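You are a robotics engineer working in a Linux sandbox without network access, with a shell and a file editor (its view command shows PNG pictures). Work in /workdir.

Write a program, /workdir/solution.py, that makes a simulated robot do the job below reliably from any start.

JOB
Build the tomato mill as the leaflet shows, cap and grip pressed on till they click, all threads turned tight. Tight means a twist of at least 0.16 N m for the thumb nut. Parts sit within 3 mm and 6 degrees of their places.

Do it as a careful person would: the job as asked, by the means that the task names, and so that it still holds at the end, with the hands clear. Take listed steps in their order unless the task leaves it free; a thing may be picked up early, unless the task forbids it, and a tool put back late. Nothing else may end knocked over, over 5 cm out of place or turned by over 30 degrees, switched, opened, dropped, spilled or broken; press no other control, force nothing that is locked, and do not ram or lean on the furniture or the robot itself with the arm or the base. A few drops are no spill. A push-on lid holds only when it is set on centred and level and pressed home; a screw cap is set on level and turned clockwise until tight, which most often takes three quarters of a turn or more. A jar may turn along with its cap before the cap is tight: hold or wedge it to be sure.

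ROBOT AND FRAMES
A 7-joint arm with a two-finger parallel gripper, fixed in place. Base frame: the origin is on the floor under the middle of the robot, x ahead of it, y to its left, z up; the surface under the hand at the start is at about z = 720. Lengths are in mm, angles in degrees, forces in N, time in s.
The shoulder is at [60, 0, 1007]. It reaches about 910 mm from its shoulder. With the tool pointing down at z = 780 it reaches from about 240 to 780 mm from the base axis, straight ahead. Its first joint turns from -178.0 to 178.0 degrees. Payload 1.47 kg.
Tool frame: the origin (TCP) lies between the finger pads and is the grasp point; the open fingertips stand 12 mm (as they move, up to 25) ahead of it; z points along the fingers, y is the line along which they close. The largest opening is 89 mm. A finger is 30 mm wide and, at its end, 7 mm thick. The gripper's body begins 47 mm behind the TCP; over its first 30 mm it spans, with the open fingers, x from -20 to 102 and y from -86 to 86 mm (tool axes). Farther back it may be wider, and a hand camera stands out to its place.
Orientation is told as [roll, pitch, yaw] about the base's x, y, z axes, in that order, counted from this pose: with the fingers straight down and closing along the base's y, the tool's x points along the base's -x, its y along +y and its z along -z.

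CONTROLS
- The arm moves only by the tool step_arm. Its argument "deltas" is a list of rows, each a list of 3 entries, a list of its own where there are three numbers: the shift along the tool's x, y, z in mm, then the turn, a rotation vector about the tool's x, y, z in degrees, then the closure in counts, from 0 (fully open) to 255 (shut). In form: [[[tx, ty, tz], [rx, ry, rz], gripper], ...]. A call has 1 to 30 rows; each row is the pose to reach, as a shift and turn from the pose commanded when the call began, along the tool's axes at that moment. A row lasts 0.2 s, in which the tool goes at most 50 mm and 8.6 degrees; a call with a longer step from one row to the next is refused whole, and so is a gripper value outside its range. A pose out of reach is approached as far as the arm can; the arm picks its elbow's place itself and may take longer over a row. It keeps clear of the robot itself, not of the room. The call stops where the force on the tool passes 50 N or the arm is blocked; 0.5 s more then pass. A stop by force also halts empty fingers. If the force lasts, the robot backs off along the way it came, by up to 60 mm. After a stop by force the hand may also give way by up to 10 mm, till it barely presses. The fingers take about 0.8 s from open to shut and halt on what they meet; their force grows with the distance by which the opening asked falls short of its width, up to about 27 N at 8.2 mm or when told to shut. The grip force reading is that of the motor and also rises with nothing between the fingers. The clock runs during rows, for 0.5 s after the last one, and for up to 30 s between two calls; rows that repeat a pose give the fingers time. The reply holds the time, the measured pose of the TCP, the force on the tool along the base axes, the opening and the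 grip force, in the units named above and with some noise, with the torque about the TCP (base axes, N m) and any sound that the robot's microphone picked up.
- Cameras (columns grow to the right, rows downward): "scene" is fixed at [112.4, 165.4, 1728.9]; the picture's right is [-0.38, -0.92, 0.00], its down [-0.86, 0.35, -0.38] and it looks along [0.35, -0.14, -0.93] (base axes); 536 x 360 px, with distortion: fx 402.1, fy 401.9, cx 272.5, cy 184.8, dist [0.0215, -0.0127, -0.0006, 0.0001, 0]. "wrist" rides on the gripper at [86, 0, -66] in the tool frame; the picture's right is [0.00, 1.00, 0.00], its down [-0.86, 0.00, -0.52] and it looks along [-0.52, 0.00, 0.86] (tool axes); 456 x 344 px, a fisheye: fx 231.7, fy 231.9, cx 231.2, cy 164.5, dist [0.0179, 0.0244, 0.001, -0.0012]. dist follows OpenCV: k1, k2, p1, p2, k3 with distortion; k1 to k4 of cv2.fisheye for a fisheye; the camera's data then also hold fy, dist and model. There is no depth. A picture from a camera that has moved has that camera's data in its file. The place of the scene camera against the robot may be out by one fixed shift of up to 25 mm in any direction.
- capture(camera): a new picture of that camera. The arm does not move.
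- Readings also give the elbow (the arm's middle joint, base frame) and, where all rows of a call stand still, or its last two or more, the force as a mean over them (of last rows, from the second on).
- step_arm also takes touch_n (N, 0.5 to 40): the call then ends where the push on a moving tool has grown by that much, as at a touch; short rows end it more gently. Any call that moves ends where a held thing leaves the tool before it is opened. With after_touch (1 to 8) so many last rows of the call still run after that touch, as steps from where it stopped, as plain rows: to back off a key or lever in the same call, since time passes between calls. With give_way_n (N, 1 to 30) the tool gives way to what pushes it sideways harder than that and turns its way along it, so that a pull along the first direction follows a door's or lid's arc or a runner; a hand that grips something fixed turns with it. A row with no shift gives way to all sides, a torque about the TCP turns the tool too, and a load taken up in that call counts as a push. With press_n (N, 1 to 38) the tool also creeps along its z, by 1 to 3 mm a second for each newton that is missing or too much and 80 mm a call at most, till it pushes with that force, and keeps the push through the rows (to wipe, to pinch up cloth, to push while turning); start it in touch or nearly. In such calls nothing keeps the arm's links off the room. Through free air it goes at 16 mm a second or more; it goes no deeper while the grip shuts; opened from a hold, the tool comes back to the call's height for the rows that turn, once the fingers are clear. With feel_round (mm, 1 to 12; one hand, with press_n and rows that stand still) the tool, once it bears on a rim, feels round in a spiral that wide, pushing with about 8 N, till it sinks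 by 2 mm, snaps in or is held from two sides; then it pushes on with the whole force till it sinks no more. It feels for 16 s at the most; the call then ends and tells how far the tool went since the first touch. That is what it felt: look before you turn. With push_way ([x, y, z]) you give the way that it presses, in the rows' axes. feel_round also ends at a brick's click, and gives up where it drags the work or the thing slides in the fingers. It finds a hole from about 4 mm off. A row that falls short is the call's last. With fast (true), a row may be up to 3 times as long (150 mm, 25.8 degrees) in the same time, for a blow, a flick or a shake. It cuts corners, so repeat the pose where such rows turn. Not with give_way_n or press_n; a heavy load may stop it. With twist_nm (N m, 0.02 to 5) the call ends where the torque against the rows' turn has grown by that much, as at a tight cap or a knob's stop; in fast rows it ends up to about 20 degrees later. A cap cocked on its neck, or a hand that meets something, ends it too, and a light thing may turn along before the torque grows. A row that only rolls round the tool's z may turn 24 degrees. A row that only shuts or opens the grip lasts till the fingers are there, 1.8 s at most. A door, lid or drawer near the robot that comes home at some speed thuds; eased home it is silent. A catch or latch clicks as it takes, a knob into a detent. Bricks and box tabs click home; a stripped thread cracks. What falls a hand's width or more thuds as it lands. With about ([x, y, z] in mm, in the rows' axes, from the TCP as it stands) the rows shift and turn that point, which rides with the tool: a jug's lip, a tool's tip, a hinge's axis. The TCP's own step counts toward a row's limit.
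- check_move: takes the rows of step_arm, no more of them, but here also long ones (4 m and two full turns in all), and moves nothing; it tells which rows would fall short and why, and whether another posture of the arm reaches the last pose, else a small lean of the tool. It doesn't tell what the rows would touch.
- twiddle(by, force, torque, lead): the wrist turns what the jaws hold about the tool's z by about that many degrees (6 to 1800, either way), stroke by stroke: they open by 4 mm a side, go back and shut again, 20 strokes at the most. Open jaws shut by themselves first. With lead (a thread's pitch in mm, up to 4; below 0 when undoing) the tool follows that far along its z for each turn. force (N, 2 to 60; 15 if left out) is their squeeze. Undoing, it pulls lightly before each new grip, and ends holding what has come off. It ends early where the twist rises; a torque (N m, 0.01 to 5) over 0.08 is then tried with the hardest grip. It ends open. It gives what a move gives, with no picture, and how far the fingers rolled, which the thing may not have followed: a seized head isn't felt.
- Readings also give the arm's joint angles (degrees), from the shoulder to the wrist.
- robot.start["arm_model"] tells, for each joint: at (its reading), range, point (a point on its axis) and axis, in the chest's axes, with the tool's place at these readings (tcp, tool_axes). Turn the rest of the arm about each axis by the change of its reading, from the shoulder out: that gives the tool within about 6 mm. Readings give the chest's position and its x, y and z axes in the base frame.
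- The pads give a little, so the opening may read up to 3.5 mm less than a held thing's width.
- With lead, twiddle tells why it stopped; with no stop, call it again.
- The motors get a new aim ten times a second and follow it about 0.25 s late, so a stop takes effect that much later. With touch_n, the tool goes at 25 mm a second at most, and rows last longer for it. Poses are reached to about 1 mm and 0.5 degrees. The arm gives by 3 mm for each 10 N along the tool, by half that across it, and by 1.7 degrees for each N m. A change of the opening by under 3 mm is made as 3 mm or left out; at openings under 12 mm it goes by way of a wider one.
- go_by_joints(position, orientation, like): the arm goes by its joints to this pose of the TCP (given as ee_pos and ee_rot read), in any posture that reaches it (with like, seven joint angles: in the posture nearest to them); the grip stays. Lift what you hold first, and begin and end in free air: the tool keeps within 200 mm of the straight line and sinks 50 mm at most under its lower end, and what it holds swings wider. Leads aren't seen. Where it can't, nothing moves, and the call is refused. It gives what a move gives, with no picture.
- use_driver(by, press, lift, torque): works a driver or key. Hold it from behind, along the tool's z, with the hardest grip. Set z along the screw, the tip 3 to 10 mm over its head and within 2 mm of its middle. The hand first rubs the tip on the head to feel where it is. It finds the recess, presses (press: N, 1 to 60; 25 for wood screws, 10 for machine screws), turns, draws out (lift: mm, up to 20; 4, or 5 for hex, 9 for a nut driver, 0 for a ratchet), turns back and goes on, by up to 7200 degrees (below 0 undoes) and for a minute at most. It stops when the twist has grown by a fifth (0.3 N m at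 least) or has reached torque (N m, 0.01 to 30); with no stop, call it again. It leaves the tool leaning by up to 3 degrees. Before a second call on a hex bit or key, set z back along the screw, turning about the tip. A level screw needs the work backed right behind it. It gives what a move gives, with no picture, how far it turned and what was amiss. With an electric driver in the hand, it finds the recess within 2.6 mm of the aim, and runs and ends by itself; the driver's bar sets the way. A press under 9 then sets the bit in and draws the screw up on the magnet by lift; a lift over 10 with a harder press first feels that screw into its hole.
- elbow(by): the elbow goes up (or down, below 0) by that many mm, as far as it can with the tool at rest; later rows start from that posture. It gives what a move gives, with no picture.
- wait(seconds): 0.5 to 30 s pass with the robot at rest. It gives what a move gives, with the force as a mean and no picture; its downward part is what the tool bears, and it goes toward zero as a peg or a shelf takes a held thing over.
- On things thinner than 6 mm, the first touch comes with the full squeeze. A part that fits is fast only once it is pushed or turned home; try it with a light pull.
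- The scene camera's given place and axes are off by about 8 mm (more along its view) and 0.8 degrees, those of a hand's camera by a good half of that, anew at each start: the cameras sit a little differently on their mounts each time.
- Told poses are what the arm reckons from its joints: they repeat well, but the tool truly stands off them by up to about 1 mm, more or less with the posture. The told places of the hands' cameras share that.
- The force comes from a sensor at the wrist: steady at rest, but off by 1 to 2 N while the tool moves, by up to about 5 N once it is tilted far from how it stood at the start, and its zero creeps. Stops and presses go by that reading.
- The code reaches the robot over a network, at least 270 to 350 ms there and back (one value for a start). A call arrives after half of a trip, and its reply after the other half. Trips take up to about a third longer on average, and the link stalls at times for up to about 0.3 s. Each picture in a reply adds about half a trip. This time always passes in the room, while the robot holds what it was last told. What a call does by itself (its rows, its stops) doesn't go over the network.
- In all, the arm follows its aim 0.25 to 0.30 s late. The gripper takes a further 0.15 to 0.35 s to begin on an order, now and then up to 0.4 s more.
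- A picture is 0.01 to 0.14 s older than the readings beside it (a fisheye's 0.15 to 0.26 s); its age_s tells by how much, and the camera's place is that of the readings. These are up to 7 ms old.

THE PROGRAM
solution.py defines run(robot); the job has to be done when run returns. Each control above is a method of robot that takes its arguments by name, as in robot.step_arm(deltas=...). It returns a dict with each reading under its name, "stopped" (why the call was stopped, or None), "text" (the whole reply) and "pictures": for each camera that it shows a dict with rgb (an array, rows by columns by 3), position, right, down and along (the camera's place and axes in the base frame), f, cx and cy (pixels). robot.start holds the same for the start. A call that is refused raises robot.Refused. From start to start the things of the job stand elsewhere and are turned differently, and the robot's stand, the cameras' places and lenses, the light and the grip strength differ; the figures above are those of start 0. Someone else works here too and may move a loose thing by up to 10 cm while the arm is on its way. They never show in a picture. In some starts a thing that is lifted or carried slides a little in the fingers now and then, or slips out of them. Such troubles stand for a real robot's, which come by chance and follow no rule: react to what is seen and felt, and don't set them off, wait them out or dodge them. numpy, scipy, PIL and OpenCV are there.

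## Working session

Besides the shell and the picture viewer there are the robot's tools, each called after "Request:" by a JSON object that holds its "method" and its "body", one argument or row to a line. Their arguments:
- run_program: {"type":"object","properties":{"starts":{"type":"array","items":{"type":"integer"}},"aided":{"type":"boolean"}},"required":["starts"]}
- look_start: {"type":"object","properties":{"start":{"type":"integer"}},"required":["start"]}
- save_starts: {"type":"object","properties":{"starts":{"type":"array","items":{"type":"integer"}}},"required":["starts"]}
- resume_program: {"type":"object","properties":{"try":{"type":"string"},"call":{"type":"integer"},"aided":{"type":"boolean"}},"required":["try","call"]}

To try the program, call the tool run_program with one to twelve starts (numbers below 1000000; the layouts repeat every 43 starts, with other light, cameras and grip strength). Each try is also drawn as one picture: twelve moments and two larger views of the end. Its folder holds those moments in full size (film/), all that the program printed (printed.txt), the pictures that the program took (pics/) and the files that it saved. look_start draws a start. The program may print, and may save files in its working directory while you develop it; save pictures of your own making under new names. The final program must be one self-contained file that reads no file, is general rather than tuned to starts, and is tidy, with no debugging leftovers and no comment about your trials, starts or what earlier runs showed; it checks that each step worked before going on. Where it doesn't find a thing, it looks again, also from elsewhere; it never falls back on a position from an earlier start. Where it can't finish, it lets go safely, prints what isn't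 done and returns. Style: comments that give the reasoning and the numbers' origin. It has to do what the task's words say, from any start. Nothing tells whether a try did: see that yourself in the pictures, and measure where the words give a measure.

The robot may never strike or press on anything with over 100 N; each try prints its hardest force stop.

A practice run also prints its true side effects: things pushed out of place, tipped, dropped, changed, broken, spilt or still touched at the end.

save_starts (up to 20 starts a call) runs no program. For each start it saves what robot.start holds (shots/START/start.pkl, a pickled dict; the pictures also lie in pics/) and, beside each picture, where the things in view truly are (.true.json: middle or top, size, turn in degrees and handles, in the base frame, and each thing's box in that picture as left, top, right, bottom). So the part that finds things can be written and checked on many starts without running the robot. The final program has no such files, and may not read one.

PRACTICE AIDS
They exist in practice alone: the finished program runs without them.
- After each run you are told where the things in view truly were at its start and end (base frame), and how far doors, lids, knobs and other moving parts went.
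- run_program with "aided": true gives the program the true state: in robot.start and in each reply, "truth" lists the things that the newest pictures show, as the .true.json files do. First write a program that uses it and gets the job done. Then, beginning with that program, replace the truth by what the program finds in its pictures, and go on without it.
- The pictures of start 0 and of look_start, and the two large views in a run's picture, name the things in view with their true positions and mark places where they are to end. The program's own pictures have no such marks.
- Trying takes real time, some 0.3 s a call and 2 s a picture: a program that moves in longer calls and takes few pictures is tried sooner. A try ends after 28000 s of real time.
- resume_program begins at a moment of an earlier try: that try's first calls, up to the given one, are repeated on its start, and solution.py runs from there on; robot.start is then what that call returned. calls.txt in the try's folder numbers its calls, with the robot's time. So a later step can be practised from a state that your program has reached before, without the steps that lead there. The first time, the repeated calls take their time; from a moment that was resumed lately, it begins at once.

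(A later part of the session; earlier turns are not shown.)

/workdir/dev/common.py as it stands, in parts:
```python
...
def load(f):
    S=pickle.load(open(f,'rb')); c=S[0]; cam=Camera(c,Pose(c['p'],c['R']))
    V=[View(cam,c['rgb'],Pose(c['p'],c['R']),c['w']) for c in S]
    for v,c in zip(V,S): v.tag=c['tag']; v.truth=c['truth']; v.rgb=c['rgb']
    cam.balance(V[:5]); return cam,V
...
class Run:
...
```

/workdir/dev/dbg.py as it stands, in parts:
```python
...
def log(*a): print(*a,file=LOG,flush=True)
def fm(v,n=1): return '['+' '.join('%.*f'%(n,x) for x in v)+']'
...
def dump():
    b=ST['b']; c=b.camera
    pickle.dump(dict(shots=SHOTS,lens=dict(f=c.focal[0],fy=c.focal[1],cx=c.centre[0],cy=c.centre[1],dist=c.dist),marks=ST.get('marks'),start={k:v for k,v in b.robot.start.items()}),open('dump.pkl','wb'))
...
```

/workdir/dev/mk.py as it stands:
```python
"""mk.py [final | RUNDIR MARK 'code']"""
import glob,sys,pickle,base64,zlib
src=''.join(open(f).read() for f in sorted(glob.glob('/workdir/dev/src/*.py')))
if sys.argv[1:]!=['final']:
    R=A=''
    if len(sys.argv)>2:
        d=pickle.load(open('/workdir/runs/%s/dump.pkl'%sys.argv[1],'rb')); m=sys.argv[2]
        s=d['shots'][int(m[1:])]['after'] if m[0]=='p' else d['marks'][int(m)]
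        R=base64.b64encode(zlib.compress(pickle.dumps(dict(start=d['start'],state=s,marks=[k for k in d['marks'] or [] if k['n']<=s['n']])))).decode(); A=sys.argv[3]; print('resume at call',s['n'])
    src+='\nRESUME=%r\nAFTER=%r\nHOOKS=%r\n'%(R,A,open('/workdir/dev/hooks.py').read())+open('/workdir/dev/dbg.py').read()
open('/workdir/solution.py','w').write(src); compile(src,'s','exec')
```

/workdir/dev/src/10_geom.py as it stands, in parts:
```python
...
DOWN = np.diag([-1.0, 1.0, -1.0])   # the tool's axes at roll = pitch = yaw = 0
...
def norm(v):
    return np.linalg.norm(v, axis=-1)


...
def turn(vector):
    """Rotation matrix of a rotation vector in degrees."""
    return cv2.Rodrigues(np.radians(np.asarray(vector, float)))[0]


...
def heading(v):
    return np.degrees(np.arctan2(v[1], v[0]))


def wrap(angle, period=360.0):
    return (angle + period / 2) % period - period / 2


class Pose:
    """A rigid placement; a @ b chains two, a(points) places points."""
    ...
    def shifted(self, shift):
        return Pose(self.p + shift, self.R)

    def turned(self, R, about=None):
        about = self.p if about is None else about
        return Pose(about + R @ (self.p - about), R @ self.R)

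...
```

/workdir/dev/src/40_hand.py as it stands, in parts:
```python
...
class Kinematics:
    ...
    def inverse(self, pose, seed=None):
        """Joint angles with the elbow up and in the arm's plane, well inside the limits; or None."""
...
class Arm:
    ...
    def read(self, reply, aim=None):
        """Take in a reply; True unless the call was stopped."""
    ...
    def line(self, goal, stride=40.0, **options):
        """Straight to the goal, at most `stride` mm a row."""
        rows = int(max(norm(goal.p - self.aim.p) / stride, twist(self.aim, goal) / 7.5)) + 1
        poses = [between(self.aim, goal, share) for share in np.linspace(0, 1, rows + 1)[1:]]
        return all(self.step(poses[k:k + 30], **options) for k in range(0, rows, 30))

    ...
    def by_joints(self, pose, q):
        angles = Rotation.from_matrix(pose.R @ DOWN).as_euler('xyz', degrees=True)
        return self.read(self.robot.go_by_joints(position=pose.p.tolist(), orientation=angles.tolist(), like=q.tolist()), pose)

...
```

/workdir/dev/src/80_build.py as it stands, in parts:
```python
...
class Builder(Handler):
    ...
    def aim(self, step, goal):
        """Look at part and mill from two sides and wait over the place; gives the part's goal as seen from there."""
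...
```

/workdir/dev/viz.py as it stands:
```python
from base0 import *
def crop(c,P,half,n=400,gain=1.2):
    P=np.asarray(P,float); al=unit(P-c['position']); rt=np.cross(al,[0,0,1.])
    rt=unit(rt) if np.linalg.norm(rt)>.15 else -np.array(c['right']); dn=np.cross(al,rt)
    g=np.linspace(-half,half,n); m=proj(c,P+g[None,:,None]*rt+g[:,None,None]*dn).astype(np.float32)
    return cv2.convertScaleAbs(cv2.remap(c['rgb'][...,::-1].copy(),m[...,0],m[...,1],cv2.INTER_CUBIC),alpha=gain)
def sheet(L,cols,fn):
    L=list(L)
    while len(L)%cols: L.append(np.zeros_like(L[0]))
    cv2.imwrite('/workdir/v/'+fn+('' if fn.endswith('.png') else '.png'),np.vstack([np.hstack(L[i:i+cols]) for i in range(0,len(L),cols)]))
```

```bash
cd /workdir/dev; cat src/50_view.py; cat common.py
```

```text
# ---------------------------------------------------------------- pictures

def tint(rgb):
    """log(red/green), log(blue/green) and log brightness: shade moves only the last."""
    r, g, b = np.moveaxis(np.log(rgb.astype(np.float32) + 4), -1, 0)
    return np.stack([r - g, b - g, (r + g + b) / 3], -1)


# Tints against white, as measured on the parts: the palest and the deepest hue,
# the scatter about the line between them, and the least and greatest brightness.
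GREEN = (-0.28, -0.09), (-0.60, -0.17), 0.06, -1.8, 0.1
RED = (0.70, 0.05), (1.90, 0.00), 0.16, -2.2, 0.2
STEEL = (-0.03, 0.05), (-0.09, 0.10), 0.04, -0.6, 0.7
COLOURS = {
    'stand': GREEN, 'bar': GREEN, 'hopper': RED, 'cap': RED, 'sieve': STEEL, 'paddle': STEEL, 'crank': STEEL,
    'bowl': ((0.00, -0.03), (0.03, -0.08), 0.03, -0.7, 0.5),
    'bush': ((0.00, 0.00), (0.02, -0.03), 0.04, -0.55, 0.7),
    'weight': ((-0.27, 0.32), (-0.95, 0.70), 0.09, -1.8, 0.3),
    'sleeve': ((0.44, -0.52), (0.85, -1.35), 0.11, -1.9, 0.3),
    'nut': ((0.08, -0.50), (0.26, -1.45), 0.10, -2.1, 0.5),
    'grip': ((0.19, -0.25), (0.26, -0.35), 0.05, -0.62, 0.3),
    'board': ((-0.08, 0.11), (-0.14, 0.18), 0.04, -1.3, -0.6),
    'leaflet': ((0.00, 0.00), (-0.01, 0.01), 0.08, -0.9, 0.2),
}


def sample(image, uv, how=cv2.INTER_LINEAR):
    grid = np.float32(uv).reshape(len(uv), -1, 2)
    return cv2.remap(image, grid, None, how).reshape(uv.shape[:-1] + image.shape[2:])


class Camera:
    """The wrist camera: its fisheye lens, its place on the hand, and what white looks like to it."""

    def __init__(self, picture, tool):
        self.focal, self.centre = np.array([picture['f'], picture['fy']]), np.array([picture['cx'], picture['cy']])
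        self.dist, self.size = np.array(picture['dist'], float), np.array(picture['rgb'].shape[1::-1])
        axes = Rotation.from_matrix(np.array([picture[k] for k in ('right', 'down', 'along')]).T).as_matrix()
        self.mount = tool.inverse() @ Pose(picture['position'], axes)
        self.white = np.zeros(3, np.float32)

    def project(self, local):
        off = np.maximum(np.hypot(local[..., 0], local[..., 1]), 1e-9)
        angle = np.arctan2(off, local[..., 2])
        scale = angle * np.polyval(np.r_[self.dist[::-1], 1], angle ** 2) / off
        return local[..., :2] * scale[..., None] * self.focal + self.centre

    def frames(self, uv, border=5):
        """Inside the picture? Its corners, beyond 1.1 radians from the middle, are black."""
        return (np.abs(uv - self.size / 2) < self.size / 2 - border).all(-1) & (norm((uv - self.centre) / self.focal) < 1.1)

    def balance(self, views):
        """White is the paper under the work: the brightest pixels, but for those that may be overexposed."""
        tints = np.vstack([view.tint[:200:3, ::3].reshape(-1, 3) for view in views])
        pale = tints[:, 2] - np.abs(tints[:, :2]).max(1)
        low, high = np.percentile(pale, (94, 97))
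        self.white = np.median(tints[(pale >= low) & (pale <= high)], axis=0)


class View:
    """A picture, with where the hand was and how far it was open."""

    def __init__(self, camera, rgb, tool, width):
        self.camera, self.tool, self.width = camera, tool, width
        self.load = []      # what the hand held then, once that is known
        self.lab = cv2.cvtColor(np.float32(rgb) / 255, cv2.COLOR_RGB2Lab) * np.float32([2.55, 1.5, 1.5])
        self.tint = tint(cv2.GaussianBlur(np.float32(rgb), (0, 0), 0.7))
        self.likeness = functools.cache(self.likeness)

    @property
    def pose(self):
        return self.tool @ self.camera.mount

    def project(self, points):
        return self.camera.project(self.pose.local(points))

    def likeness(self, colour):
        """For each pixel, 0 to 1: how well it matches the colour."""
        pale, deep, scatter, darkest, brightest = (np.float32(c) for c in colour)
        t = self.tint - self.camera.white
        hue, span = t[..., :2] - pale, deep - pale
        off = norm(hue - np.clip(hue @ span / (span @ span), 0, 1)[..., None] * span)
        lit = np.minimum(t[..., 2] - darkest, brightest - t[..., 2])
        return np.exp(-0.5 * (off / scatter) ** 2) * np.clip(0.5 + lit / 0.3, 0, 1)

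    def blank(self, mask, solids, pose):
        """Set the mask to 0 where these solids are in the picture."""
        eye = pose.local(self.pose.p)
        for solid in solids:
            points = self.pose.local(pose(np.vstack([points for points, _ in solid.edges(eye, 8)])))
            if (ahead := points[:, 2] > 0).any():
                cv2.fillConvexPoly(mask, cv2.convexHull(np.int32(self.camera.project(points[ahead]))), 0)
        return mask

    def free(self):
        """1 where the hand is not in the picture."""
        mask = self.blank(np.ones(self.lab.shape[:2], np.float32), hand_shape(round(self.width)).solids[:-2], self.tool)
        return cv2.erode(mask, np.ones((9, 9)))

    def unexplained(self, things):
        """1 where the picture shows neither the hand nor a part that is known already."""
        mask = self.free.copy()
        for thing in things + self.load:
            if thing.kind in COUNT:
                self.blank(mask, thing.shape.solids, thing.pose)
        return mask

    def sees(self, thing, local, others):
        """Which of these points of the thing are hidden neither by itself, the hand nor other things?"""
        points, eye = thing.pose(local), self.pose.p
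        seen = self.camera.frames(self.project(points))
        starts = points + unit(eye - points)
        screens = [(thing.shape, thing.pose, -0.15), (hand_shape(round(self.width)), self.tool, 0.6)]
        screens += [(t.shape, t.pose, 0.3) for t in others + self.load if t is not thing]
        for shape, pose, margin in screens:
            if seen.any():
                seen[seen] = ~shape.blocks(pose.local(starts[seen]), pose.local(eye), margin)
        return seen

    def outline(self, thing, others):
        """The visible edges of the thing, in its own frame: points some 4 pixels apart, and tangents."""
        step = max(norm(thing.middle - self.pose.p) / 60, thing.shape.radius / 30)
        points, tangents = thing.shape.edges(thing.pose.local(self.pose.p), step)
        seen = self.sees(thing, points, others)
        points, tangents = points[seen], tangents[seen]
        apart = np.unique(np.round(self.project(thing.pose(points)) / 2.5), axis=0, return_index=True)[1]
        return points[apart], tangents[apart]

    def match(self, thing, outline, reach):
        """Look across each edge point for the picture's edge, up to `reach` pixels off.

        Gives the points, how many pixels each edge lies off, how clear it is (0 to 1),
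        and how many pixels a point would go that way per mm of shift.
        """
        points = thing.pose(outline[0])
        uv = self.project(points)
        slopes = np.stack([self.project(points + 0.1 * e) - uv for e in np.eye(3)], -1) / 0.1
        along = unit(np.einsum('nij,nj->ni', slopes, outline[1] @ thing.pose.R.T))
        across = along[:, ::-1] * [1, -1]
        offsets = np.arange(-reach - 2, reach + 2.1, 0.5)
        comb = uv[:, None] + across[:, None] * offsets[:, None]
        profile = sum(sample(self.lab, comb + k * along[:, None], cv2.INTER_CUBIC) for k in (-1, 0, 1)) / 3
        contrast = norm(profile[:, 2:] - profile[:, :-2])
        before, here, after = contrast[:, 2:-4], contrast[:, 3:-3], contrast[:, 4:-2]
        merit = (here >= before) * (here > after) * np.sqrt(here) * np.exp(-(offsets[4:-4] / reach) ** 2)
        like = sample(self.likeness(COLOURS[thing.kind]), comb)
        merit *= 0.35 + np.maximum(like[:, :-8], like[:, 8:])     # the thing's own edge has its colour beside it
        best = np.arange(len(uv)), merit.argmax(1)
        a, b, c = before[best], here[best], after[best]
        off = offsets[4:-4][best[1]] + np.clip(0.25 * (a - c) / np.minimum(a - 2 * b + c, -1e-6), -0.5, 0.5)
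        clear = np.clip((b - 3) / 10, 0, 1) * (merit[best] > 0)
        return points, off, clear, np.einsum('ni,nij->nj', across, slopes)


FLAT = (20, 20, 0.3, 0.2, 0.2, 20)     # how far a thing may be from where it is thought:
FREE = (20, 20, 20, 30, 30, 30)        # mm along x, y, z and degrees about them


def fit(groups, views, others, spread=FREE, reaches=(8, 5, 3, 2, 1.5), axes=None, about=None, calibrate=False):
    """Move each group of things, as one body, till its edges lie on those in the pictures.

    Robust Gauss-Newton, with a search that narrows from round to round. `spread` counts along
    `axes` and about the point `about`. With `calibrate` the camera's mount is found too.
    """
    axes = np.eye(3) if axes is None else axes
    camera, count = views[0].camera, len(groups)
    stiffness = np.r_[np.tile(1 / np.square(spread), count), np.full(6, 0.01 if calibrate else 1e12)]
    gone, pivots = np.zeros(6 * count + 6), [(g[0].middle if about is None else about).copy() for g in groups]
    members = [(k, thing, view) for k, group in enumerate(groups) for thing in group for view in views]
    for n, reach in enumerate(reaches):
        if n % 2 == 0:
            outlines = [view.outline(thing, others) for _, thing, view in members]
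        found = []
        for (k, thing, view), outline in zip(members, outlines):
            if len(outline[0]):
                points, off, clear, slope = view.match(thing, outline, reach)
                J, eye = np.zeros((len(off), len(gone))), view.pose
                J[:, -6:] = -np.c_[slope @ eye.R, np.radians(np.cross(points - eye.p, slope)) @ eye.R]
                J[:, 6 * k:6 * k + 6] = np.c_[slope @ axes, np.radians(np.cross(points - pivots[k], slope)) @ axes]
                found.append((J, off, clear))
        if not found:
            return
        J, off, clear = (np.concatenate(f) for f in zip(*found))
        move = np.zeros(len(gone))
        for scale in np.geomspace(2 * reach, max(0.8, reach / 2), 6):
            weight = clear / (1 + ((off - J @ move) / scale) ** 2) ** 2
            move = np.linalg.solve((J.T * weight) @ J + np.diag(stiffness), (J.T * weight) @ off - stiffness * gone)
        gone += move
        camera.mount = camera.mount @ Pose(move[-6:-3], turn(move[-3:]))
        for group, pivot, (shift, spin) in zip(groups, pivots, move.reshape(-1, 2, 3) @ axes.T):
            for thing in group:
                thing.pose = thing.pose.turned(turn(spin), pivot).shifted(shift)
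            pivot += shift


def edge_agreement(thing, views, others):
    """0 to 1: how well the pictures bear out the thing's edges."""
    marks = [np.zeros(5)]
    for view in views:
        outline = view.outline(thing, others)
        if len(outline[0]):
            _, off, clear, slope = view.match(thing, outline, 3)
            marks.append(clear * np.exp(-0.5 * (off / (0.8 + 0.3 * norm(slope))) ** 2))
    return np.concatenate(marks).mean()


def agreement(thing, views, others):
    """0 to 1: how well the pictures bear out the thing's edges and its colour."""
    colours = [np.zeros(1)]
    for view in views:
        skin = thing.shape.coat[view.sees(thing, thing.shape.coat, others)]
        if len(skin):
            colours.append(sample(view.likeness(COLOURS[thing.kind]), view.project(thing.pose(skin))))
    return edge_agreement(thing, views, others) * np.sqrt(np.concatenate(colours).mean())


def wrong_end(thing, views):
    """Is the dark mouth of a cap or grip at the end that was taken for the closed one?"""
    ring, doubt = [turn(Z * a)[:, 0] * 6.5 for a in range(0, 360, 30)], 0.0
    for view, (z, side) in itertools.product(views, ((0, -1), (2 * thing.shape.middle[2], 1))):
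        facing = side * unit(view.pose.p - thing.pose(Z * z)) @ thing.pose.axis
        if facing > 0.15:
            light = sample(view.tint, view.project(thing.pose(np.vstack([0 * X, ring]) + Z * z)))[:, 2]
            # A mouth is a good 0.4 darker in log brightness than the face round it, a closed end not at all.
            doubt += side * facing * (min(np.median(light[1:]) - light[0], 0.6) - 0.2)
    return doubt > 0


def footprint(thing, cell):
    """A filter for the thing's shape from above: it gives 1 where the colour fills it and no more."""
    skin = thing.pose(thing.shape.skin(cell)) - thing.middle
    band, size = round((5 + thing.shape.radius / 10) / cell), round(thing.shape.radius / cell)
    inside = np.zeros((2 * (size + band) + 3,) * 2, np.float32)
    if thing.kind == 'leaflet':     # it leans: only its foot is near the table
        skin = skin[skin[:, 2] < skin[:, 2].min() + 50]
    inside[tuple((np.round(skin[:, :2] / cell).astype(int) + len(inside) // 2).T)] = 1
    inside = cv2.morphologyEx(inside, cv2.MORPH_CLOSE, np.ones((3, 3)))
    around = cv2.dilate(inside, cv2.getStructuringElement(cv2.MORPH_ELLIPSE, (2 * band + 1,) * 2)) - inside
    if thing.kind == 'leaflet':
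        around[:, round(skin[:, 1].max() / cell) + len(inside) // 2:] = 0
    return inside / inside.sum() - around / around.sum()


def sightings(kind, views, others, centre, radius, count, yaws):
    """The likeliest places for a thing: its colour is mapped onto the table and searched for its footprint."""
    shape = SHAPES[kind]
    cell = np.clip(shape.radius / 22, 2, 6)
    side = np.arange(-radius - shape.radius, radius + shape.radius, cell)
    grid = np.stack(np.meshgrid(centre[0] + side, centre[1] + side, [TABLE + SEEN_AT.get(kind, 20)], indexing='ij'), -1)
    grid = grid[:, :, 0]
    total, weights = np.zeros(grid.shape[:2], np.float32), np.full(grid.shape[:2], 1e-6, np.float32)
    for view in views:
        uv = view.project(grid)
        weight = view.camera.frames(uv) * sample(view.unexplained(others), uv) * (400 / norm(grid - view.pose.p)) ** 8
        total += weight * sample(view.likeness(COLOURS[kind]), uv)
        weights += weight
    colour, poses, answers = total / weights, [], []
    if kind == 'leaflet':       # unlike the plain paper on the table, it is a patchwork of white and print
        share = cv2.GaussianBlur(colour, (0, 0), 1.2)
        colour = 4 * share * (1 - share)
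    for lean in RESTS.get(kind, [np.eye(3)]):
        mask = footprint(Thing(kind, Pose(R=lean)), cell)
        for yaw in yaws or range(0, PERIOD.get(kind, 1), 6 if shape.radius > 100 else 20):
            spin = cv2.getRotationMatrix2D((len(mask) // 2,) * 2, yaw, 1)
            answers.append(cv2.filter2D(colour, -1, cv2.warpAffine(mask, spin, mask.shape)))
            poses.append(turn(Z * yaw) @ lean)
    answer = np.max(answers, axis=0) * (norm(grid[..., :2] - centre[:2]) < radius)
    for other in others:
        if other.kind not in ('stand', 'board') or other.kind == kind:
            answer[other.shape.box.distance(other.pose.local(grid)) < (15 if other.kind == 'leaflet' else 1)] = 0
    for _ in range(count):
        at = np.unravel_index(answer.argmax(), answer.shape)
        if answer[at] < 0.12:
            return
        R = poses[np.argmax([a[at] for a in answers])]
        yield rested(kind, R, grid[at], TABLE if kind in ('stand', 'board', 'leaflet') else BOARD), answer[at]
        answer[norm(grid - grid[at]) < 0.9 * shape.radius] = 0


def rested(kind, R, place, floor):
    """A thing turned by R, with its middle over `place` and its lowest point at `floor`."""
    shape = SHAPES[kind]
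    return Thing(kind, Pose([*(place - R @ shape.middle)[:2], floor - (shape.skin(4) @ R[2]).min()], R))


def nearest(views, thing, count):
    """The views that show the thing from closest by."""
    shown = [v for v in views if v.camera.frames(uv := v.project(thing.middle[None]), 12)[0] and sample(v.free, uv)[0]]
    return sorted(shown or views, key=lambda v: norm(v.pose.p - thing.middle))[:count]


def postures(thing):
    """Ways in which the thing might be turned where it is."""
    R = thing.pose.R
    yaw = turn(Z * heading(R[:, 2 if thing.kind in SMALL else 0]))
    if thing.kind == 'paddle':
        return [R @ turn(Z * a) for a in range(0, 360, 40)]
    if thing.kind == 'crank':
        return [R] + [yaw @ turn(Z * a) @ turn(X * b) for a in (0, 180) for b in (0, 90, -90)]
    if thing.kind in SMALL:
        leans = [(0, 0), (0, 180)] + [(a, 90) for a in range(0, 360, 45)] + [(a, 40) for a in range(0, 360, 60)]
        return [R, R @ turn(Y * 180)] + [yaw @ turn(Z * a) @ turn(Y * b) for a, b in leans]
    return [R]


def float_height(thing, others):
    """How far the thing is above the table, the boards or the stand's plate."""
    points = thing.pose(thing.shape.skin(4))
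    floor = np.full(len(points), TABLE)
    for other in others:
        if other.kind in ('board', 'stand') and thing.kind not in ('board', 'stand', 'leaflet'):
            floor[(np.abs(other.pose.local(points)[:, :2]) < other.shape.box.half[:2] - 2).all(1)] = BOARD
    return (points[:, 2] - floor).min()


def settle(thing, views, others, rounds, spread=FREE, turns=postures, resting=True):
    """The pose near the thing's that the pictures bear out best, and its agreement with them.

    A fit only finds the nearest match, so it starts from every posture, and in later
    rounds again from the best place so far and from small jolts of the best poses.
    """
    def guess(middle, R):
        return Thing(thing.kind, Pose(middle - R @ thing.shape.middle, R))

    random, ranked, others = np.random.default_rng(0), [], [t for t in others if t is not thing]
    jolt = np.minimum(np.array(spread) / 3, [3] * 3 + [200 / thing.shape.radius] * 3)
    for _ in range(rounds):
        best = ranked[0][0] if ranked else thing
        guesses = [guess(best.middle, R) for R in turns(best)]
        for (parent, _), _ in itertools.product(ranked[:2], range(3)):
            shift, spin = random.normal(0, jolt).reshape(2, 3)
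            guesses.append(guess(parent.middle + shift, turn(spin) @ parent.pose.R))
        for one in guesses:
            fit([[one]], views, others, spread, (9, 6, 4, 3, 2))
            afloat = max(abs(float_height(one, others)) - 3, 0) if resting else 0
            ranked.append((one, agreement(one, views, others) / (1 + afloat / 12)))
        ranked.sort(key=lambda pair: -pair[1])
    return ranked[0]


def identify(kind, views, others, centre, radius, yaws=None):
    """Things of this kind that the pictures may show round `centre`, each with its agreement, the likeliest first."""
    spread = FLAT if kind in ('stand', 'board', 'leaflet') else (20, 20, 10, 10, 10, 30)
    turns = postures if kind in ('paddle', 'crank', 'grip') else lambda thing: [thing.pose.R]
    found = []
    for thing, answer in sightings(kind, views, others, centre, radius, 6 if kind == 'grip' else 4, yaws):
        if found and answer < 0.6 * found[0][2]:
            break
        thing, score = settle(thing, nearest(views, thing, 3), others, 2, spread, turns)
        if not any(t.kind == kind and norm(t.middle - thing.middle) < thing.shape.radius / 2 for t in others):
            found.append((thing, score, answer))
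    return [entry[:2] for entry in sorted(found, key=lambda entry: -entry[1] * np.sqrt(entry[2]))]


import glob,pickle,time,sys,os
D=os.path.dirname(os.path.abspath(__file__))
for f in sorted(glob.glob(D+'/src/*.py')): exec(compile(open(f).read(),f,'exec'))
from viz import sheet
NAMES={'mill stand':'stand','catch bowl':'bowl','red hopper':'hopper','sieve disc':'sieve','mill paddle':'paddle','press weight':'weight','orange sleeve':'sleeve','bridge bar':'bar','flanged bush':'bush','mill crank':'crank','thumb nut':'nut','red cap':'cap','wooden grip':'grip'}
def from_truth(t):
    k=NAMES[t['name']]; P=upright(t['centre'],t['yaw']); return Thing(k,P.shifted(-P.R@SHAPES[k].middle))
SETS=sorted(glob.glob(D+'/../runs/009_*/shots.pkl')+glob.glob(D+'/../runs/010_*/shots.pkl'),key=lambda s:int(s.split('start')[1].split('/')[0]))
def num(s): return int(s.split('start')[1].split('/')[0])
def load(f):
    S=pickle.load(open(f,'rb')); c=S[0]; cam=Camera(c,Pose(c['p'],c['R']))
    V=[View(cam,c['rgb'],Pose(c['p'],c['R']),c['w']) for c in S]
    for v,c in zip(V,S): v.tag=c['tag']; v.truth=c['truth']; v.rgb=c['rgb']
    cam.balance(V[:5]); return cam,V
def overlay(v,things,P,half,n=300,gain=1.1,others=()):
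    k=v.pose; P=np.asarray(P,float); al=unit(P-k.p); rt=np.cross(al,Z); rt=unit(rt) if norm(rt)>.15 else unit(np.cross(al,k.R[:,1])); dn=np.cross(al,rt)
    g=np.linspace(-half,half,n); m=v.project(P+g[None,:,None]*rt+g[:,None,None]*dn).astype(np.float32)
    im=cv2.convertScaleAbs(cv2.remap(v.rgb[...,::-1].copy(),m[...,0],m[...,1],cv2.INTER_CUBIC),alpha=gain)
    for t in things:
        q=t.pose(v.outline(t,list(things)+list(others))[0])-k.p; q=q/(q@al)[:,None]*norm(P-k.p)
        for x,y in zip(q@rt,q@dn): cv2.circle(im,(int(((x/half+1)/2*(n-1))*16),int(((y/half+1)/2*(n-1))*16)),16,(255,0,255),-1,cv2.LINE_AA,4)
    return im
def label(im,s):
    for i,l in enumerate(s.split('\n')): cv2.putText(im,l,(3,13+14*i),0,.45,(0,255,0))
    return im
def cached(n):
    f=[s for s in SETS if num(s)==n][0]; cam,V=load(f); p,R,T=pickle.load(open(D+'/cache_%d.pkl'%n,'rb')); cam.mount=Pose(p,R)
    return cam,V,[Thing(k,Pose(p,R)) for k,p,R in T]
def whole(v,things,s=2,pad=False):
    im=cv2.resize(v.rgb[...,::-1],None,fx=s,fy=s,interpolation=cv2.INTER_CUBIC)
    for t in things:
        for x,y in v.project(t.pose(v.outline(t,things)[0])): cv2.circle(im,(int(((x+.5)*s-.5)*16),int(((y+.5)*s-.5)*16)),int(8*s**.7),(255,0,255),-1,cv2.LINE_AA,4)
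    return im
def measure(items):
    """items: (thing, views, others); prints the mean size of each feature"""
    rows=[]
    for th,views,O in items:
        for v in views:
            o=v.outline(th,O)
            if len(o[0]): W,off,w,G=v.match(th,o,3); rows.append((o[0],o[1],G@th.pose.R,off,w))
    P,T,G,off,w=[np.concatenate(a) for a in zip(*rows)]; sh=th.shape; out=[]
    for s in sh.solids+sh.holes:
        if isinstance(s,Lathe):
            q=P-s.origin; r=np.hypot(q[:,0],q[:,1]); rad=unit(q*[1,1,0]); cur=[]
            for r0,z0 in s.outline:
                if r0: cur.append((f'({r0:g},{z0:g})',(abs(r-r0)<.01)&(abs(q[:,2]-z0)<.01),[rad,Z+0*rad],(r0,z0)))
            for (r0,z0),(r1,z1) in s.sides:
                if abs(z1-z0)>2.5: cur.append((f'side{r0:g},{z0:g}-{z1:g}',(abs(T[:,2])>.1)&(abs(r-r0-(r1-r0)*(q[:,2]-z0)/(z1-z0))<.01)&((q[:,2]-z0)*(q[:,2]-z1)<0),[rad],((r0+r1)/2,)))
            for nm,m,dirs,base in cur:
                if (w[m]>.3).sum()<8: continue
                J=np.stack([(G*d).sum(1)[m] for d in dirs],1); x=np.zeros(len(dirs))
                for it in range(10): ww=w[m]/(1+((off[m]-J@x)/1.)**2)**2; x=np.linalg.solve((J.T*ww)@J+np.eye(len(x))*.1,(J.T*ww)@off[m])
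                out.append(f'{nm}>{",".join(f"{a:.1f}" for a in x+base)}'+(f'@{s.origin[0]:g}' if s.origin[0] else '')+f'[{ww.sum():.0f}/{m.sum()}]')
        elif isinstance(s,Box):
            q=P-s.middle; on=abs(abs(q)-s.half)<.01; m=(on.sum(1)>=2)&(abs(q)<s.half+.01).all(1)
            if m.sum()<8: continue
            J=np.stack([G[m,k]*(on[m,k]&(q[m,k]*sg>0)) for k in range(3) for sg in (-1,1)],1); x=np.zeros(6)
            for it in range(10): ww=w[m]/(1+((off[m]-J@x)/1.)**2)**2; x=np.linalg.solve((J.T*ww)@J+np.eye(6)*.1,(J.T*ww)@off[m])
            out.append('box'+str((np.array([s.middle[k]+sg*s.half[k] for k in range(3) for sg in (-1,1)])+x).round(1).tolist()))
    print(th.kind,' '.join(out))
def things_of(s): return [Thing(k,Pose(p,R)) for k,p,R in s['things']]
class Run:
    def __init__(r,name):
        r.d=d=pickle.load(open(D+'/../runs/%s/dump.pkl'%name,'rb')); r.S=d['shots']; r.cam=Camera(d['start']['pictures']['wrist'],Pose()); r.kin=Kinematics(d['start'])
        s=r.S[-1]['before']; r.cam.mount=Pose(*s['mount']); r.cam.white=s['white']
    def view(r,i):
        c=r.S[i]; v=View(r.cam,c['rgb'],Pose(c['p'],c['R']),c['w']); v.rgb=c['rgb']; v.truth=c['truth']; return v
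    def things(r,i,when='after'): return things_of(r.S[i].get(when) or r.S[i]['before'])
    def held(r,i): return r.S[i]['before']['held']
```

```bash
cd /workdir/dev; export OMP_NUM_THREADS=1; cat > g1.py <<'E'
from common import *
import json
s=pickle.load(open('../shots/0/start.pkl','rb')); print(s['arm_model'])
for n in range(43):
    T=[]
    for f in glob.glob('../shots/%d/pics/*scene.true.json'%n):
        d=json.load(open(f)); T+=d if isinstance(d,list) else d.get('things',[])
    st=[t for t in T if t['name']=='mill stand']
    if st: t=st[0]; c=np.array(t['centre']); az=heading(c-[60,0,0]); print(n,c,'r %.0f az %.0f yaw-az %.0f'%(norm((c-[60,0,0])[:2]),az,wrap(t['yaw']-az,180)))
    else: print(n,[t['name'] for t in T])
E
python g1.py; grep -v '^  #' ../runs/015_start1/log.txt | tail -22 | cut -c1-200; grep -n 'twid' -A6 ../runs/015_start1/log.txt | cut -c1-260 | tail -30
```

```text
{'at': [-54.63, -11.84, -1.82, 125.82, -0.47, 65.98, 123.64], 'range': [[-175.0, 175.0], [-116.0, 118.0], [-175.0, 175.0], [-3.0, 181.0], [-175.0, 175.0], [-95.0, 178.0], [-175.0, 175.0]], 'point': [[60.0, 0.0, 0.0], [60.0, 0.0, 0.0], [25.2, 49.0, 286.8], [53.6, 6.2, 297.5], [244.5, -280.5, 229.1], [244.5, -280.5, 229.1], [286.8, -343.7, 132.2]], 'axis': [[0.0, 0.0, 1.0], [0.8154, 0.5789, 0.0], [-0.1188, 0.1673, 0.9787], [0.8329, 0.5533, 0.0065], [0.5078, -0.7596, -0.4064], [0.8311, 0.5561, -0.001], [-0.0004, -0.0012, -1.0]], 'slides': [False, False, False, False, False, False, False], 'tcp': [286.7, -343.9, -17.6], 'tool_axes': [[-1.0, -0.0026, 0.0004], [-0.0026, 1.0, -0.0012], [-0.0004, -0.0012, -1.0]]}
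0 [476.   1. 808.] r 416 az 0 yaw-az -88
1 [485. 123. 808.] r 442 az 16 yaw-az 5
2 [464.  88. 808.] r 413 az 12 yaw-az 54
3 [545.  43. 808.] r 487 az 5 yaw-az 80
4 [439.  49. 808.] r 382 az 7 yaw-az 78
5 [413. -10. 808.] r 353 az -2 yaw-az -84
6 [485.   0. 808.] r 425 az 0 yaw-az -90
7 [459.   6. 808.] r 399 az 1 yaw-az 14
8 [269. 414. 808.] r 464 az 63 yaw-az 69
9 [204. 436. 808.] r 459 az 72 yaw-az -33
10 [402. 373. 808.] r 506 az 47 yaw-az -19
11 [342. 366. 808.] r 462 az 52 yaw-az 22
12 [378. 378. 808.] r 494 az 50 yaw-az 85
13 [409. 334. 808.] r 483 az 44 yaw-az 12
14 [318. 369. 808.] r 450 az 55 yaw-az -23
15 [461. -59. 808.] r 405 az -8 yaw-az -7
16 [373. 374. 808.] r 488 az 50 yaw-az 20
17 [448. -54. 808.] r 392 az -8 yaw-az -83
18 [250. 435. 808.] r 475 az 66 yaw-az -15
19 [485. 100. 808.] r 437 az 13 yaw-az 77
20 [330. 394. 808.] r 478 az 56 yaw-az 81
21 [476. -48. 808.] r 419 az -7 yaw-az -82
22 [379. 415. 808.] r 523 az 52 yaw-az -16
23 [485.   0. 808.] r 425 az 0 yaw-az -90
24 [337. 450. 808.] r 528 az 58 yaw-az 79
25 [383. 447. 808.] r 551 az 54 yaw-az 77
26 [542. 342. 808.] r 591 az 35 yaw-az -77
27 [463.  58. 808.] r 407 az 8 yaw-az 81
28 [399. 482. 808.] r 589 az 55 yaw-az -51
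29 [452.  17. 808.] r 392 az 2 yaw-az -0
30 [205. 444. 808.] r 467 az 72 yaw-az -1
31 [340. 351. 808.] r 449 az 51 yaw-az -18
32 [459.   4. 808.] r 399 az 1 yaw-az 88
33 [257. 394. 808.] r 441 az 63 yaw-az 4
34 [378. 321. 808.] r 452 az 45 yaw-az -14
35 [415. -70. 808.] r 362 az -11 yaw-az 2
36 [376. 320. 808.] r 450 az 45 yaw-az -1
37 [370. 341. 808.] r 461 az 48 yaw-az 25
38 [477. -44. 808.] r 419 az -6 yaw-az -86
39 [405. 404. 808.] r 531 az 50 yaw-az 79
40 [394. 323. 808.] r 465 az 44 yaw-az -56
41 [371. 368. 808.] r 482 az 50 yaw-az 86
42 [485.   0. 808.] r 425 az 0 yaw-az -90
  REFUSED go_by_joints it found no way there; nothing moved
  REFUSED go_by_joints it found no way there; nothing moved
  REFUSED go_by_joints it found no way there; nothing moved
  REFUSED go_by_joints it found no way there; nothing moved
  REFUSED go_by_joints it found no way there; nothing moved
  REFUSED go_by_joints it found no way there; nothing moved
  REFUSED go_by_joints it found no way there; nothing moved
TROUBLE it found no way there; nothing moved
Traceback (most recent call last):
  File "solution.py", line 1668, in run
    else: _run(Spy(robot))
          ~~~~^^^^^^^^^^^^
  File "solution.py", line 1609, in run
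    builder.do(step)
    ~~~~~~~~~~^^^^^^
  File "solution.py", line 1644, in g
    t0=time.process_time(); r=f(self,*a,**k); s=after(self,r,*a,**k)
                              ~^^^^^^^^^^^^^
  File "solution.py", line 1602, in do
    raise Trouble(trouble)
<run_path>.Trouble: it found no way there; nothing moved

417:  #282 730s twid {'by': 1440, 'force': 15, 'torque': 0.24, 'lead': 1.25} p [399.1 89.8 915.5] F [-0.2 -0.4 -0.4] T [0.06 -0.03 -0.01] w 41.6  fingers rolled: 1080.0 | strokes: 7
418:  #283 792s twid {'by': 1440, 'force': 15, 'torque': 0.24, 'lead': 1.25} p [398.9 90.3 914.2] F [-0.5 -0.2 -0.1] T [0.05 -0.07 -0.01] w 41.6  fingers rolled: 750.0 | strokes: 5
419:  #284 854s twid {'by': 1440, 'force': 15, 'torque': 0.24, 'lead': 1.25} p [399.1 89.9 912.4] F [-0.5 -0.3 -0.1] T [0.05 -0.07 -0.01] w 41.2  fingers rolled: 360.0 | strokes: 6
420:  #285 882s twid {'by': 1440, 'force': 15, 'torque': 0.24, 'lead': 1.25} p [398.9 90.1 912.0] F [-0.4 -0.2 -0.1] T [0.04 -0.05 -0.01] w 41.6 STOP the twist at the wrist rose to the torque asked for fingers rolled: 113.0 | strokes: 3
421-  #286 883s step1  p [398.9 90.1 912.0] F [-0.4 -0.2 0.0] T [0.04 -0.05 -0.01] w 36.4  
422-  #287 885s step4  p [398.7 90.0 932.1] F [-0.2 -0.2 0.0] T [0.04 -0.03 -0.02] w 36.4  
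423-  #288 886s step1  p [398.2 89.7 962.2] F [-0.3 -0.1 -0.3] T [0.03 -0.04 -0.01] w 36.4  
424-  #289 888s step1  p [398.0 90.0 962.1] F [-0.4 -0.2 -0.1] T [0.04 -0.05 -0.01] w 88.4  
425-  REFUSED go_by_joints it found no way there; nothing moved
426-  #290 890s wait {'seconds': 0.5} p [398.0 90.0 962.1] F [-0.4 -0.2 0.0] T [0.04 -0.05 -0.01] w 88.4  
```

```bash
cd /workdir/runs/015_start1; ls; sed -n '278,295p' calls.txt | cut -c1-300; cd ../../dev; grep -h 'twid' ../runs/01[45]*/log.txt | cut -c1-12,70-250
```

```text
calls.txt
dump.pkl
film
film.png
log.txt
pics
printed.txt
solution.py
278 661.7 s go_by_joints
279 662.1 s capture
280 664.4 s step_arm
281 666.9 s step_arm
282 730.4 s twiddle
283 792.5 s twiddle
284 854.2 s twiddle
285 882.1 s twiddle
286 883.4 s step_arm
287 885.1 s step_arm
288 886.4 s step_arm
289 888.4 s step_arm
290 890.4 s wait
291 891.5 s step_arm
292 893.3 s wait
293 894.5 s step_arm
294 896.3 s wait
295 897.4 s step_arm
  #310 801s 25} p [426.9 3.4 916.4] F [-0.1 0.3 -0.1] T [-0.04 0.01 0.00] w 42.0  fingers rolled: 1070.0 | strokes: 7
  #311 864s 25} p [426.0 3.5 913.2] F [0.1 0.4 -0.2] T [-0.06 0.04 -0.01] w 42.4  fingers rolled: 900.0 | strokes: 6
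  #312 910s 25} p [426.6 3.5 912.2] F [0.5 0.5 -0.4] T [-0.08 0.10 -0.01] w 41.6 STOP the twist at the wrist rose to the torque asked for fingers rolled: 362.0 | strokes: 5
  #338 1031s.25} p [501.1 171.7 916.3] F [-0.2 0.4 -0.6] T [-0.06 0.00 -0.01] w 41.2  fingers rolled: 1050.0 | strokes: 7
  #339 1093s.25} p [501.1 171.6 912.6] F [0.2 0.2 -0.5] T [-0.03 0.05 0.00] w 41.2  fingers rolled: 900.0 | strokes: 6
  #340 1138s.25} p [500.8 171.8 911.7] F [0.3 0.5 -0.2] T [-0.08 0.06 -0.01] w 41.6 STOP the twist at the wrist rose to the torque asked for fingers rolled: 385.0 | strokes: 5
  #318 796s 25} p [536.1 -49.4 916.4] F [0.0 0.0 0.2] T [0.00 -0.02 0.01] w 41.9  fingers rolled: 1050.0 | strokes: 7
  #319 860s 25} p [536.1 -49.2 913.6] F [-0.2 -0.3 0.1] T [0.05 -0.04 0.01] w 41.9  fingers rolled: 900.0 | strokes: 6
  #320 904s 25} p [536.0 -49.3 911.8] F [-0.5 -0.2 0.0] T [0.03 -0.11 0.02] w 42.2 STOP the twist at the wrist rose to the torque asked for fingers rolled: 362.0 | strokes: 5
  #347 1029s.25} p [553.7 134.0 917.2] F [-0.3 -0.1 0.1] T [0.02 -0.07 0.02] w 41.3  fingers rolled: 1050.0 | strokes: 7
  #348 1092s.25} p [553.0 133.7 914.3] F [-0.6 -0.2 0.1] T [0.04 -0.12 0.01] w 41.6  fingers rolled: 900.0 | strokes: 6
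  #349 1138s.25} p [553.6 134.8 913.0] F [-1.0 -0.2 0.0] T [0.03 -0.19 0.00] w 41.6 STOP the twist at the wrist rose to the torque asked for fingers rolled: 385.0 | strokes: 5
  #307 778s 25} p [479.0 -91.2 915.4] F [-0.8 -0.5 -0.4] T [0.06 -0.09 0.00] w 41.9  fingers rolled: 1050.0 | strokes: 7
  #308 840s 25} p [479.6 -90.9 912.3] F [-0.9 -0.5 -0.2] T [0.05 -0.10 0.00] w 41.9  fingers rolled: 900.0 | strokes: 6
  #309 886s 25} p [479.1 -91.0 911.1] F [-0.6 -0.1 -0.3] T [0.01 -0.05 0.00] w 42.4 STOP the twist at the wrist rose to the torque asked for fingers rolled: 385.0 | strokes: 5
  #336 1004s.25} p [472.9 92.8 915.4] F [-0.9 -0.2 0.3] T [0.01 -0.11 0.01] w 41.6  fingers rolled: 1060.0 | strokes: 7
  #337 1067s.25} p [473.0 93.2 912.5] F [-0.1 0.4 -0.2] T [-0.09 0.02 0.01] w 41.6  fingers rolled: 900.0 | strokes: 6
  #338 1104s.25} p [472.7 92.9 911.0] F [-0.6 -0.4 0.0] T [0.04 -0.06 0.00] w 41.6 STOP the twist at the wrist rose to the torque asked for fingers rolled: 308.0 | strokes: 4
  #282 730s 25} p [399.1 89.8 915.5] F [-0.2 -0.4 -0.4] T [0.06 -0.03 -0.01] w 41.6  fingers rolled: 1080.0 | strokes: 7
  #283 792s 25} p [398.9 90.3 914.2] F [-0.5 -0.2 -0.1] T [0.05 -0.07 -0.01] w 41.6  fingers rolled: 750.0 | strokes: 5
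  #284 854s 25} p [399.1 89.9 912.4] F [-0.5 -0.3 -0.1] T [0.05 -0.07 -0.01] w 41.2  fingers rolled: 360.0 | strokes: 6
  #285 882s 25} p [398.9 90.1 912.0] F [-0.4 -0.2 -0.1] T [0.04 -0.05 -0.01] w 41.6 STOP the twist at the wrist rose to the torque asked for fingers rolled: 113.0 | strokes: 3
  #279 715s 25} p [426.5 3.8 915.1] F [0.3 -0.1 0.0] T [0.01 0.06 0.00] w 41.6  fingers rolled: 1070.0 | strokes: 7
  #280 777s 25} p [427.5 3.6 911.7] F [0.1 -0.2 -0.1] T [0.02 0.04 -0.01] w 41.2  fingers rolled: 900.0 | strokes: 6
  #281 823s 25} p [426.9 3.7 910.4] F [0.1 0.2 0.1] T [-0.04 0.03 0.00] w 41.6 STOP the twist at the wrist rose to the torque asked for fingers rolled: 362.0 | strokes: 5
  #307 940s 25} p [501.4 171.5 916.2] F [0.2 0.3 -0.1] T [-0.05 0.06 -0.01] w 41.2  fingers rolled: 1050.0 | strokes: 7
  #308 1004s.25} p [501.0 171.9 913.7] F [0.1 0.3 -0.6] T [-0.05 0.04 -0.01] w 41.2  fingers rolled: 900.0 | strokes: 6
  #309 1049s.25} p [501.2 171.7 911.9] F [0.4 0.5 -0.4] T [-0.08 0.08 0.00] w 41.6 STOP the twist at the wrist rose to the torque asked for fingers rolled: 362.0 | strokes: 5
```

```bash
cd /workdir/dev; python mk.py 015_start1 9 "log(b.arm.q)"; python - <<'E'
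import pickle
d=pickle.load(open('../runs/015_start1/dump.pkl','rb')); print(len(d['shots']),[ (i,s['n']) for i,s in enumerate(d['shots'])][-5:], [m['n'] for m in d['marks']])
E
```

```text
resume at call 264
76 [(71, 266), (72, 268), (73, 271), (74, 277), (75, 279)] [19, 45, 72, 99, 124, 152, 180, 208, 237, 264]
```

```bash
cd /workdir/dev; cat > ex2.txt <<'E'
arm=b.arm; b.held=None; log('q',fm(arm.q),'ik',b.kinematics.inverse(arm.pose),b.kinematics.inverse(arm.pose,arm.q), 'R',fm(Rotation.from_matrix(arm.pose.R@DOWN).as_euler('xyz',degrees=True)))
for k,(pose,q) in enumerate([(arm.pose,b.kinematics.inverse(arm.pose)),(arm.pose.shifted(Z*30),b.kinematics.inverse(arm.pose.shifted(Z*30))),(arm.pose.shifted(Z*30),arm.q)]):
    try: arm.by_joints(pose,q); log(k,'ok',fm(arm.q)); break
    except b.robot.Refused as e: log(k,e)
for a in (10,-20):
    arm.line(arm.aim.turned(turn(Z*a))); log('q',fm(arm.q))
    try: arm.by_joints(arm.aim,b.kinematics.inverse(arm.aim)); log(a,'ok',fm(arm.q))
    except b.robot.Refused as e: log(a,e)
E
python mk.py 015_start1 p75 "$(cat ex2.txt)"
```

```text
resume at call 279
```

Request:
{"method": "resume_program", "body": {
  "try": "015_start1",
  "call": 289,
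  "aided": true
}}

```text
start 1: the program ran to its end; ended at 899 s after 6 calls; force stops 0; side effects: none; picture: runs/017_start1/film.png
truly, at the start (base frame, mm): mill stand middle [485.0, 123.0, 808.0], turned -159.0 degrees; catch bowl middle [593.0, 307.0, 755.0], turned -175.0 degrees; red hopper middle [348.0, 380.0, 762.0], turned -64.0 degrees; sieve disc middle [535.0, 502.0, 741.0], turned -85.0 degrees; mill paddle middle [492.0, -232.0, 792.0], turned 69.0 degrees; press weight middle [495.0, -115.0, 738.0], turned -90.0 degrees; orange sleeve middle [585.0, -22.0, 740.0], turned 76.0 degrees; orange sleeve middle [456.0, -40.0, 740.0], turned -50.0 degrees; bridge bar middle [284.0, -175.0, 731.0], turned 88.0 degrees; flanged bush middle [442.0, -96.0, 740.0], turned 64.0 degrees; mill crank middle [347.0, -79.0, 747.0], turned 73.0 degrees; thumb nut middle [392.0, -225.0, 737.0], turned -164.0 degrees; thumb nut middle [589.0, -176.0, 737.0], turned -35.0 degrees; red cap middle [542.0, -84.0, 738.0], turned 77.0 degrees; wooden grip middle [576.0, -129.0, 741.0], turned 88.0 degrees; hopper board middle [442.0, 414.0, 725.0], turned -85.0 degrees
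truly, at the end (base frame, mm): mill stand middle [485.0, 123.0, 808.0], turned -159.0 degrees; catch bowl middle [485.0, 125.0, 757.0], turned 160.0 degrees; red hopper middle [485.0, 124.0, 820.0], turned -159.0 degrees; sieve disc middle [486.0, 124.0, 802.0], turned -141.0 degrees; mill paddle middle [486.0, 124.0, 856.0], turned -159.0 degrees; press weight middle [486.0, 124.0, 836.0], turned -74.0 degrees; orange sleeve middle [399.0, 90.0, 863.0], turned -19.0 degrees; bridge bar middle [485.0, 123.0, 878.0], turned -159.0 degrees; flanged bush middle [486.0, 124.0, 884.0], turned 93.0 degrees; mill crank middle [347.0, -79.0, 747.0], turned 73.0 degrees; thumb nut middle [399.0, 90.0, 890.0], turned 83.0 degrees; thumb nut middle [589.0, -176.0, 737.0], turned -35.0 degrees; red cap middle [542.0, -84.0, 738.0], turned 77.0 degrees; wooden grip middle [574.0, -129.0, 741.0], turned 174.0 degrees; mill parts board middle [455.0, -140.0, 733.0], turned -90.0 degrees; hopper board middle [442.0, 414.0, 725.0], turned -85.0 degrees
```

```bash
cd /workdir; cat runs/017_start1/log.txt | cut -c1-250; grep -n '#27[0-9] ' runs/015_start1/log.txt | cut -c1-200; cd dev; python - <<'E'
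from common import *
r=Run('015_start1')
for i in (73,74,75):
    c=r.S[i]; print(r.kin.inverse(Pose(c['p'],c['R'])))
E
```

```text
  #280 890s wait {'seconds': 0.5} p [398.1 89.9 962.1] F [-0.3 -0.1 0.0] T [0.02 -0.04 -0.01] w 88.4  
q [-79.4 -82.0 57.7 134.2 61.7 106.4 43.3] ik [ 14.59902689 -23.67217216   0.02093359 141.00301827   0.58141356  61.8893278   97.62978264] None R [-0.7 -0.6 96.7]
  #281 893s go_b  p [398.5 89.8 962.3] F [-0.3 -0.2 0.0] T [0.04 -0.04 0.00] w 88.7  
0 ok [14.3 -23.5 0.4 140.9 0.5 61.9 97.8]
  #282 895s step2  p [398.4 89.6 962.0] F [-0.4 -0.1 0.2] T [0.02 -0.07 -0.01] w 0.0  
q [15.7 -23.5 -1.0 140.9 0.0 61.9 88.1]
  #283 896s go_b  p [398.4 89.6 962.0] F [-0.4 -0.1 0.0] T [0.03 -0.06 -0.01] w 0.0  
10 ok [15.7 -23.5 -1.0 140.9 0.0 61.9 88.1]
  #284 898s step3  p [398.2 90.3 962.0] F [0.0 -0.1 0.1] T [0.03 0.01 -0.01] w 0.0  
q [11.9 -23.6 2.7 141.0 1.4 61.8 107.2]
  #285 899s go_b  p [398.3 89.9 961.9] F [-0.3 -0.2 -0.1] T [0.03 -0.05 0.00] w 0.0  
-20 ok [14.6 -23.6 0.2 141.0 0.3 61.8 108.0]
399:  #270 646s go_b  p [392.3 -225.9 808.5] F [0.0 -0.2 -0.1] T [0.04 0.00 -0.01] w 43.2  
400:  #271 picture 73
401:  #272 648s step1  p [391.7 -225.2 787.9] F [-0.5 -0.3 -0.3] T [0.06 -0.07 -0.01] w 43.2  
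402:  #273 651s step12 {'touch_n': 5} p [392.0 -225.7 758.1] F [-0.2 -0.3 -0.1] T [0.05 -0.03 0.00] w 43.2  
403:  #274 653s step1  p [392.1 -225.7 758.3] F [-0.2 -0.4 -0.2] T [0.07 -0.03 0.00] w 27.5  
404:  #275 655s step5  p [392.0 -225.7 803.7] F [0.0 -0.3 -0.8] T [0.04 0.00 -0.01] w 27.5  
405:  #276 658s go_b  p [399.3 90.4 953.1] F [-0.2 -0.4 -1.1] T [0.07 -0.03 -0.01] w 27.5  
406:  #277 picture 74
409:  #278 662s go_b  p [399.6 90.6 952.6] F [-0.1 -0.4 -0.7] T [0.07 -0.01 0.00] w 27.5  
410:  #279 picture 75
[-3.41709426e+01  3.46250200e+00 -6.25932540e-03  1.42578698e+02
 -1.68842902e-01  3.39597206e+01  3.74230355e+00]
[ 1.50242499e+01 -2.23936266e+01 -1.46236202e-03  1.41359566e+02
 -1.48076067e-01  6.08505971e+01  6.37730872e+01]
[ 1.49966436e+01 -2.23267945e+01 -3.51164143e-04  1.41397282e+02
 -8.20666951e-02  6.07145311e+01 -6.18505161e+00]
```

```bash
cd /workdir/dev; cat > ex2.txt <<'E'
arm=b.arm; b.held=None; arm.counts=0
for by in (400,200,100,100,100):
    try: arm.read(b.robot.elbow(by=by)); log('q',fm(arm.q), arm.text)
    except b.robot.Refused as e: log(e)
E
python mk.py 015_start1 p75 "$(cat ex2.txt)"
```

```text
resume at call 279
```

Request:
{"method": "resume_program", "body": {
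  "try": "015_start1",
  "call": 289
}}

```text
start 1: the program ran to its end; ended at 896 s after 6 calls; force stops 0; side effects: none; picture: runs/018_start1/film.png
truly, at the start (base frame, mm): mill stand middle [485.0, 123.0, 808.0], turned -159.0 degrees; catch bowl middle [593.0, 307.0, 755.0], turned -175.0 degrees; red hopper middle [348.0, 380.0, 762.0], turned -64.0 degrees; sieve disc middle [535.0, 502.0, 741.0], turned -85.0 degrees; mill paddle middle [492.0, -232.0, 792.0], turned 69.0 degrees; press weight middle [495.0, -115.0, 738.0], turned -90.0 degrees; orange sleeve middle [585.0, -22.0, 740.0], turned 76.0 degrees; orange sleeve middle [456.0, -40.0, 740.0], turned -50.0 degrees; bridge bar middle [284.0, -175.0, 731.0], turned 88.0 degrees; flanged bush middle [442.0, -96.0, 740.0], turned 64.0 degrees; mill crank middle [347.0, -79.0, 747.0], turned 73.0 degrees; thumb nut middle [392.0, -225.0, 737.0], turned -164.0 degrees; thumb nut middle [589.0, -176.0, 737.0], turned -35.0 degrees; red cap middle [542.0, -84.0, 738.0], turned 77.0 degrees; wooden grip middle [576.0, -129.0, 741.0], turned 88.0 degrees; hopper board middle [442.0, 414.0, 725.0], turned -85.0 degrees
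truly, at the end (base frame, mm): mill stand middle [485.0, 123.0, 808.0], turned -159.0 degrees; catch bowl middle [485.0, 125.0, 757.0], turned 160.0 degrees; red hopper middle [485.0, 124.0, 820.0], turned -159.0 degrees; sieve disc middle [486.0, 124.0, 802.0], turned -141.0 degrees; mill paddle middle [486.0, 124.0, 856.0], turned -159.0 degrees; press weight middle [486.0, 124.0, 836.0], turned -74.0 degrees; orange sleeve middle [399.0, 90.0, 863.0], turned -19.0 degrees; bridge bar middle [485.0, 123.0, 878.0], turned -159.0 degrees; flanged bush middle [486.0, 124.0, 884.0], turned 93.0 degrees; mill crank middle [347.0, -79.0, 747.0], turned 73.0 degrees; thumb nut middle [399.0, 90.0, 890.0], turned 83.0 degrees; thumb nut middle [589.0, -176.0, 737.0], turned -35.0 degrees; red cap middle [542.0, -84.0, 738.0], turned 77.0 degrees; wooden grip middle [574.0, -129.0, 741.0], turned 174.0 degrees; mill parts board middle [455.0, -140.0, 733.0], turned -90.0 degrees; hopper board middle [442.0, 414.0, 725.0], turned -85.0 degrees
```

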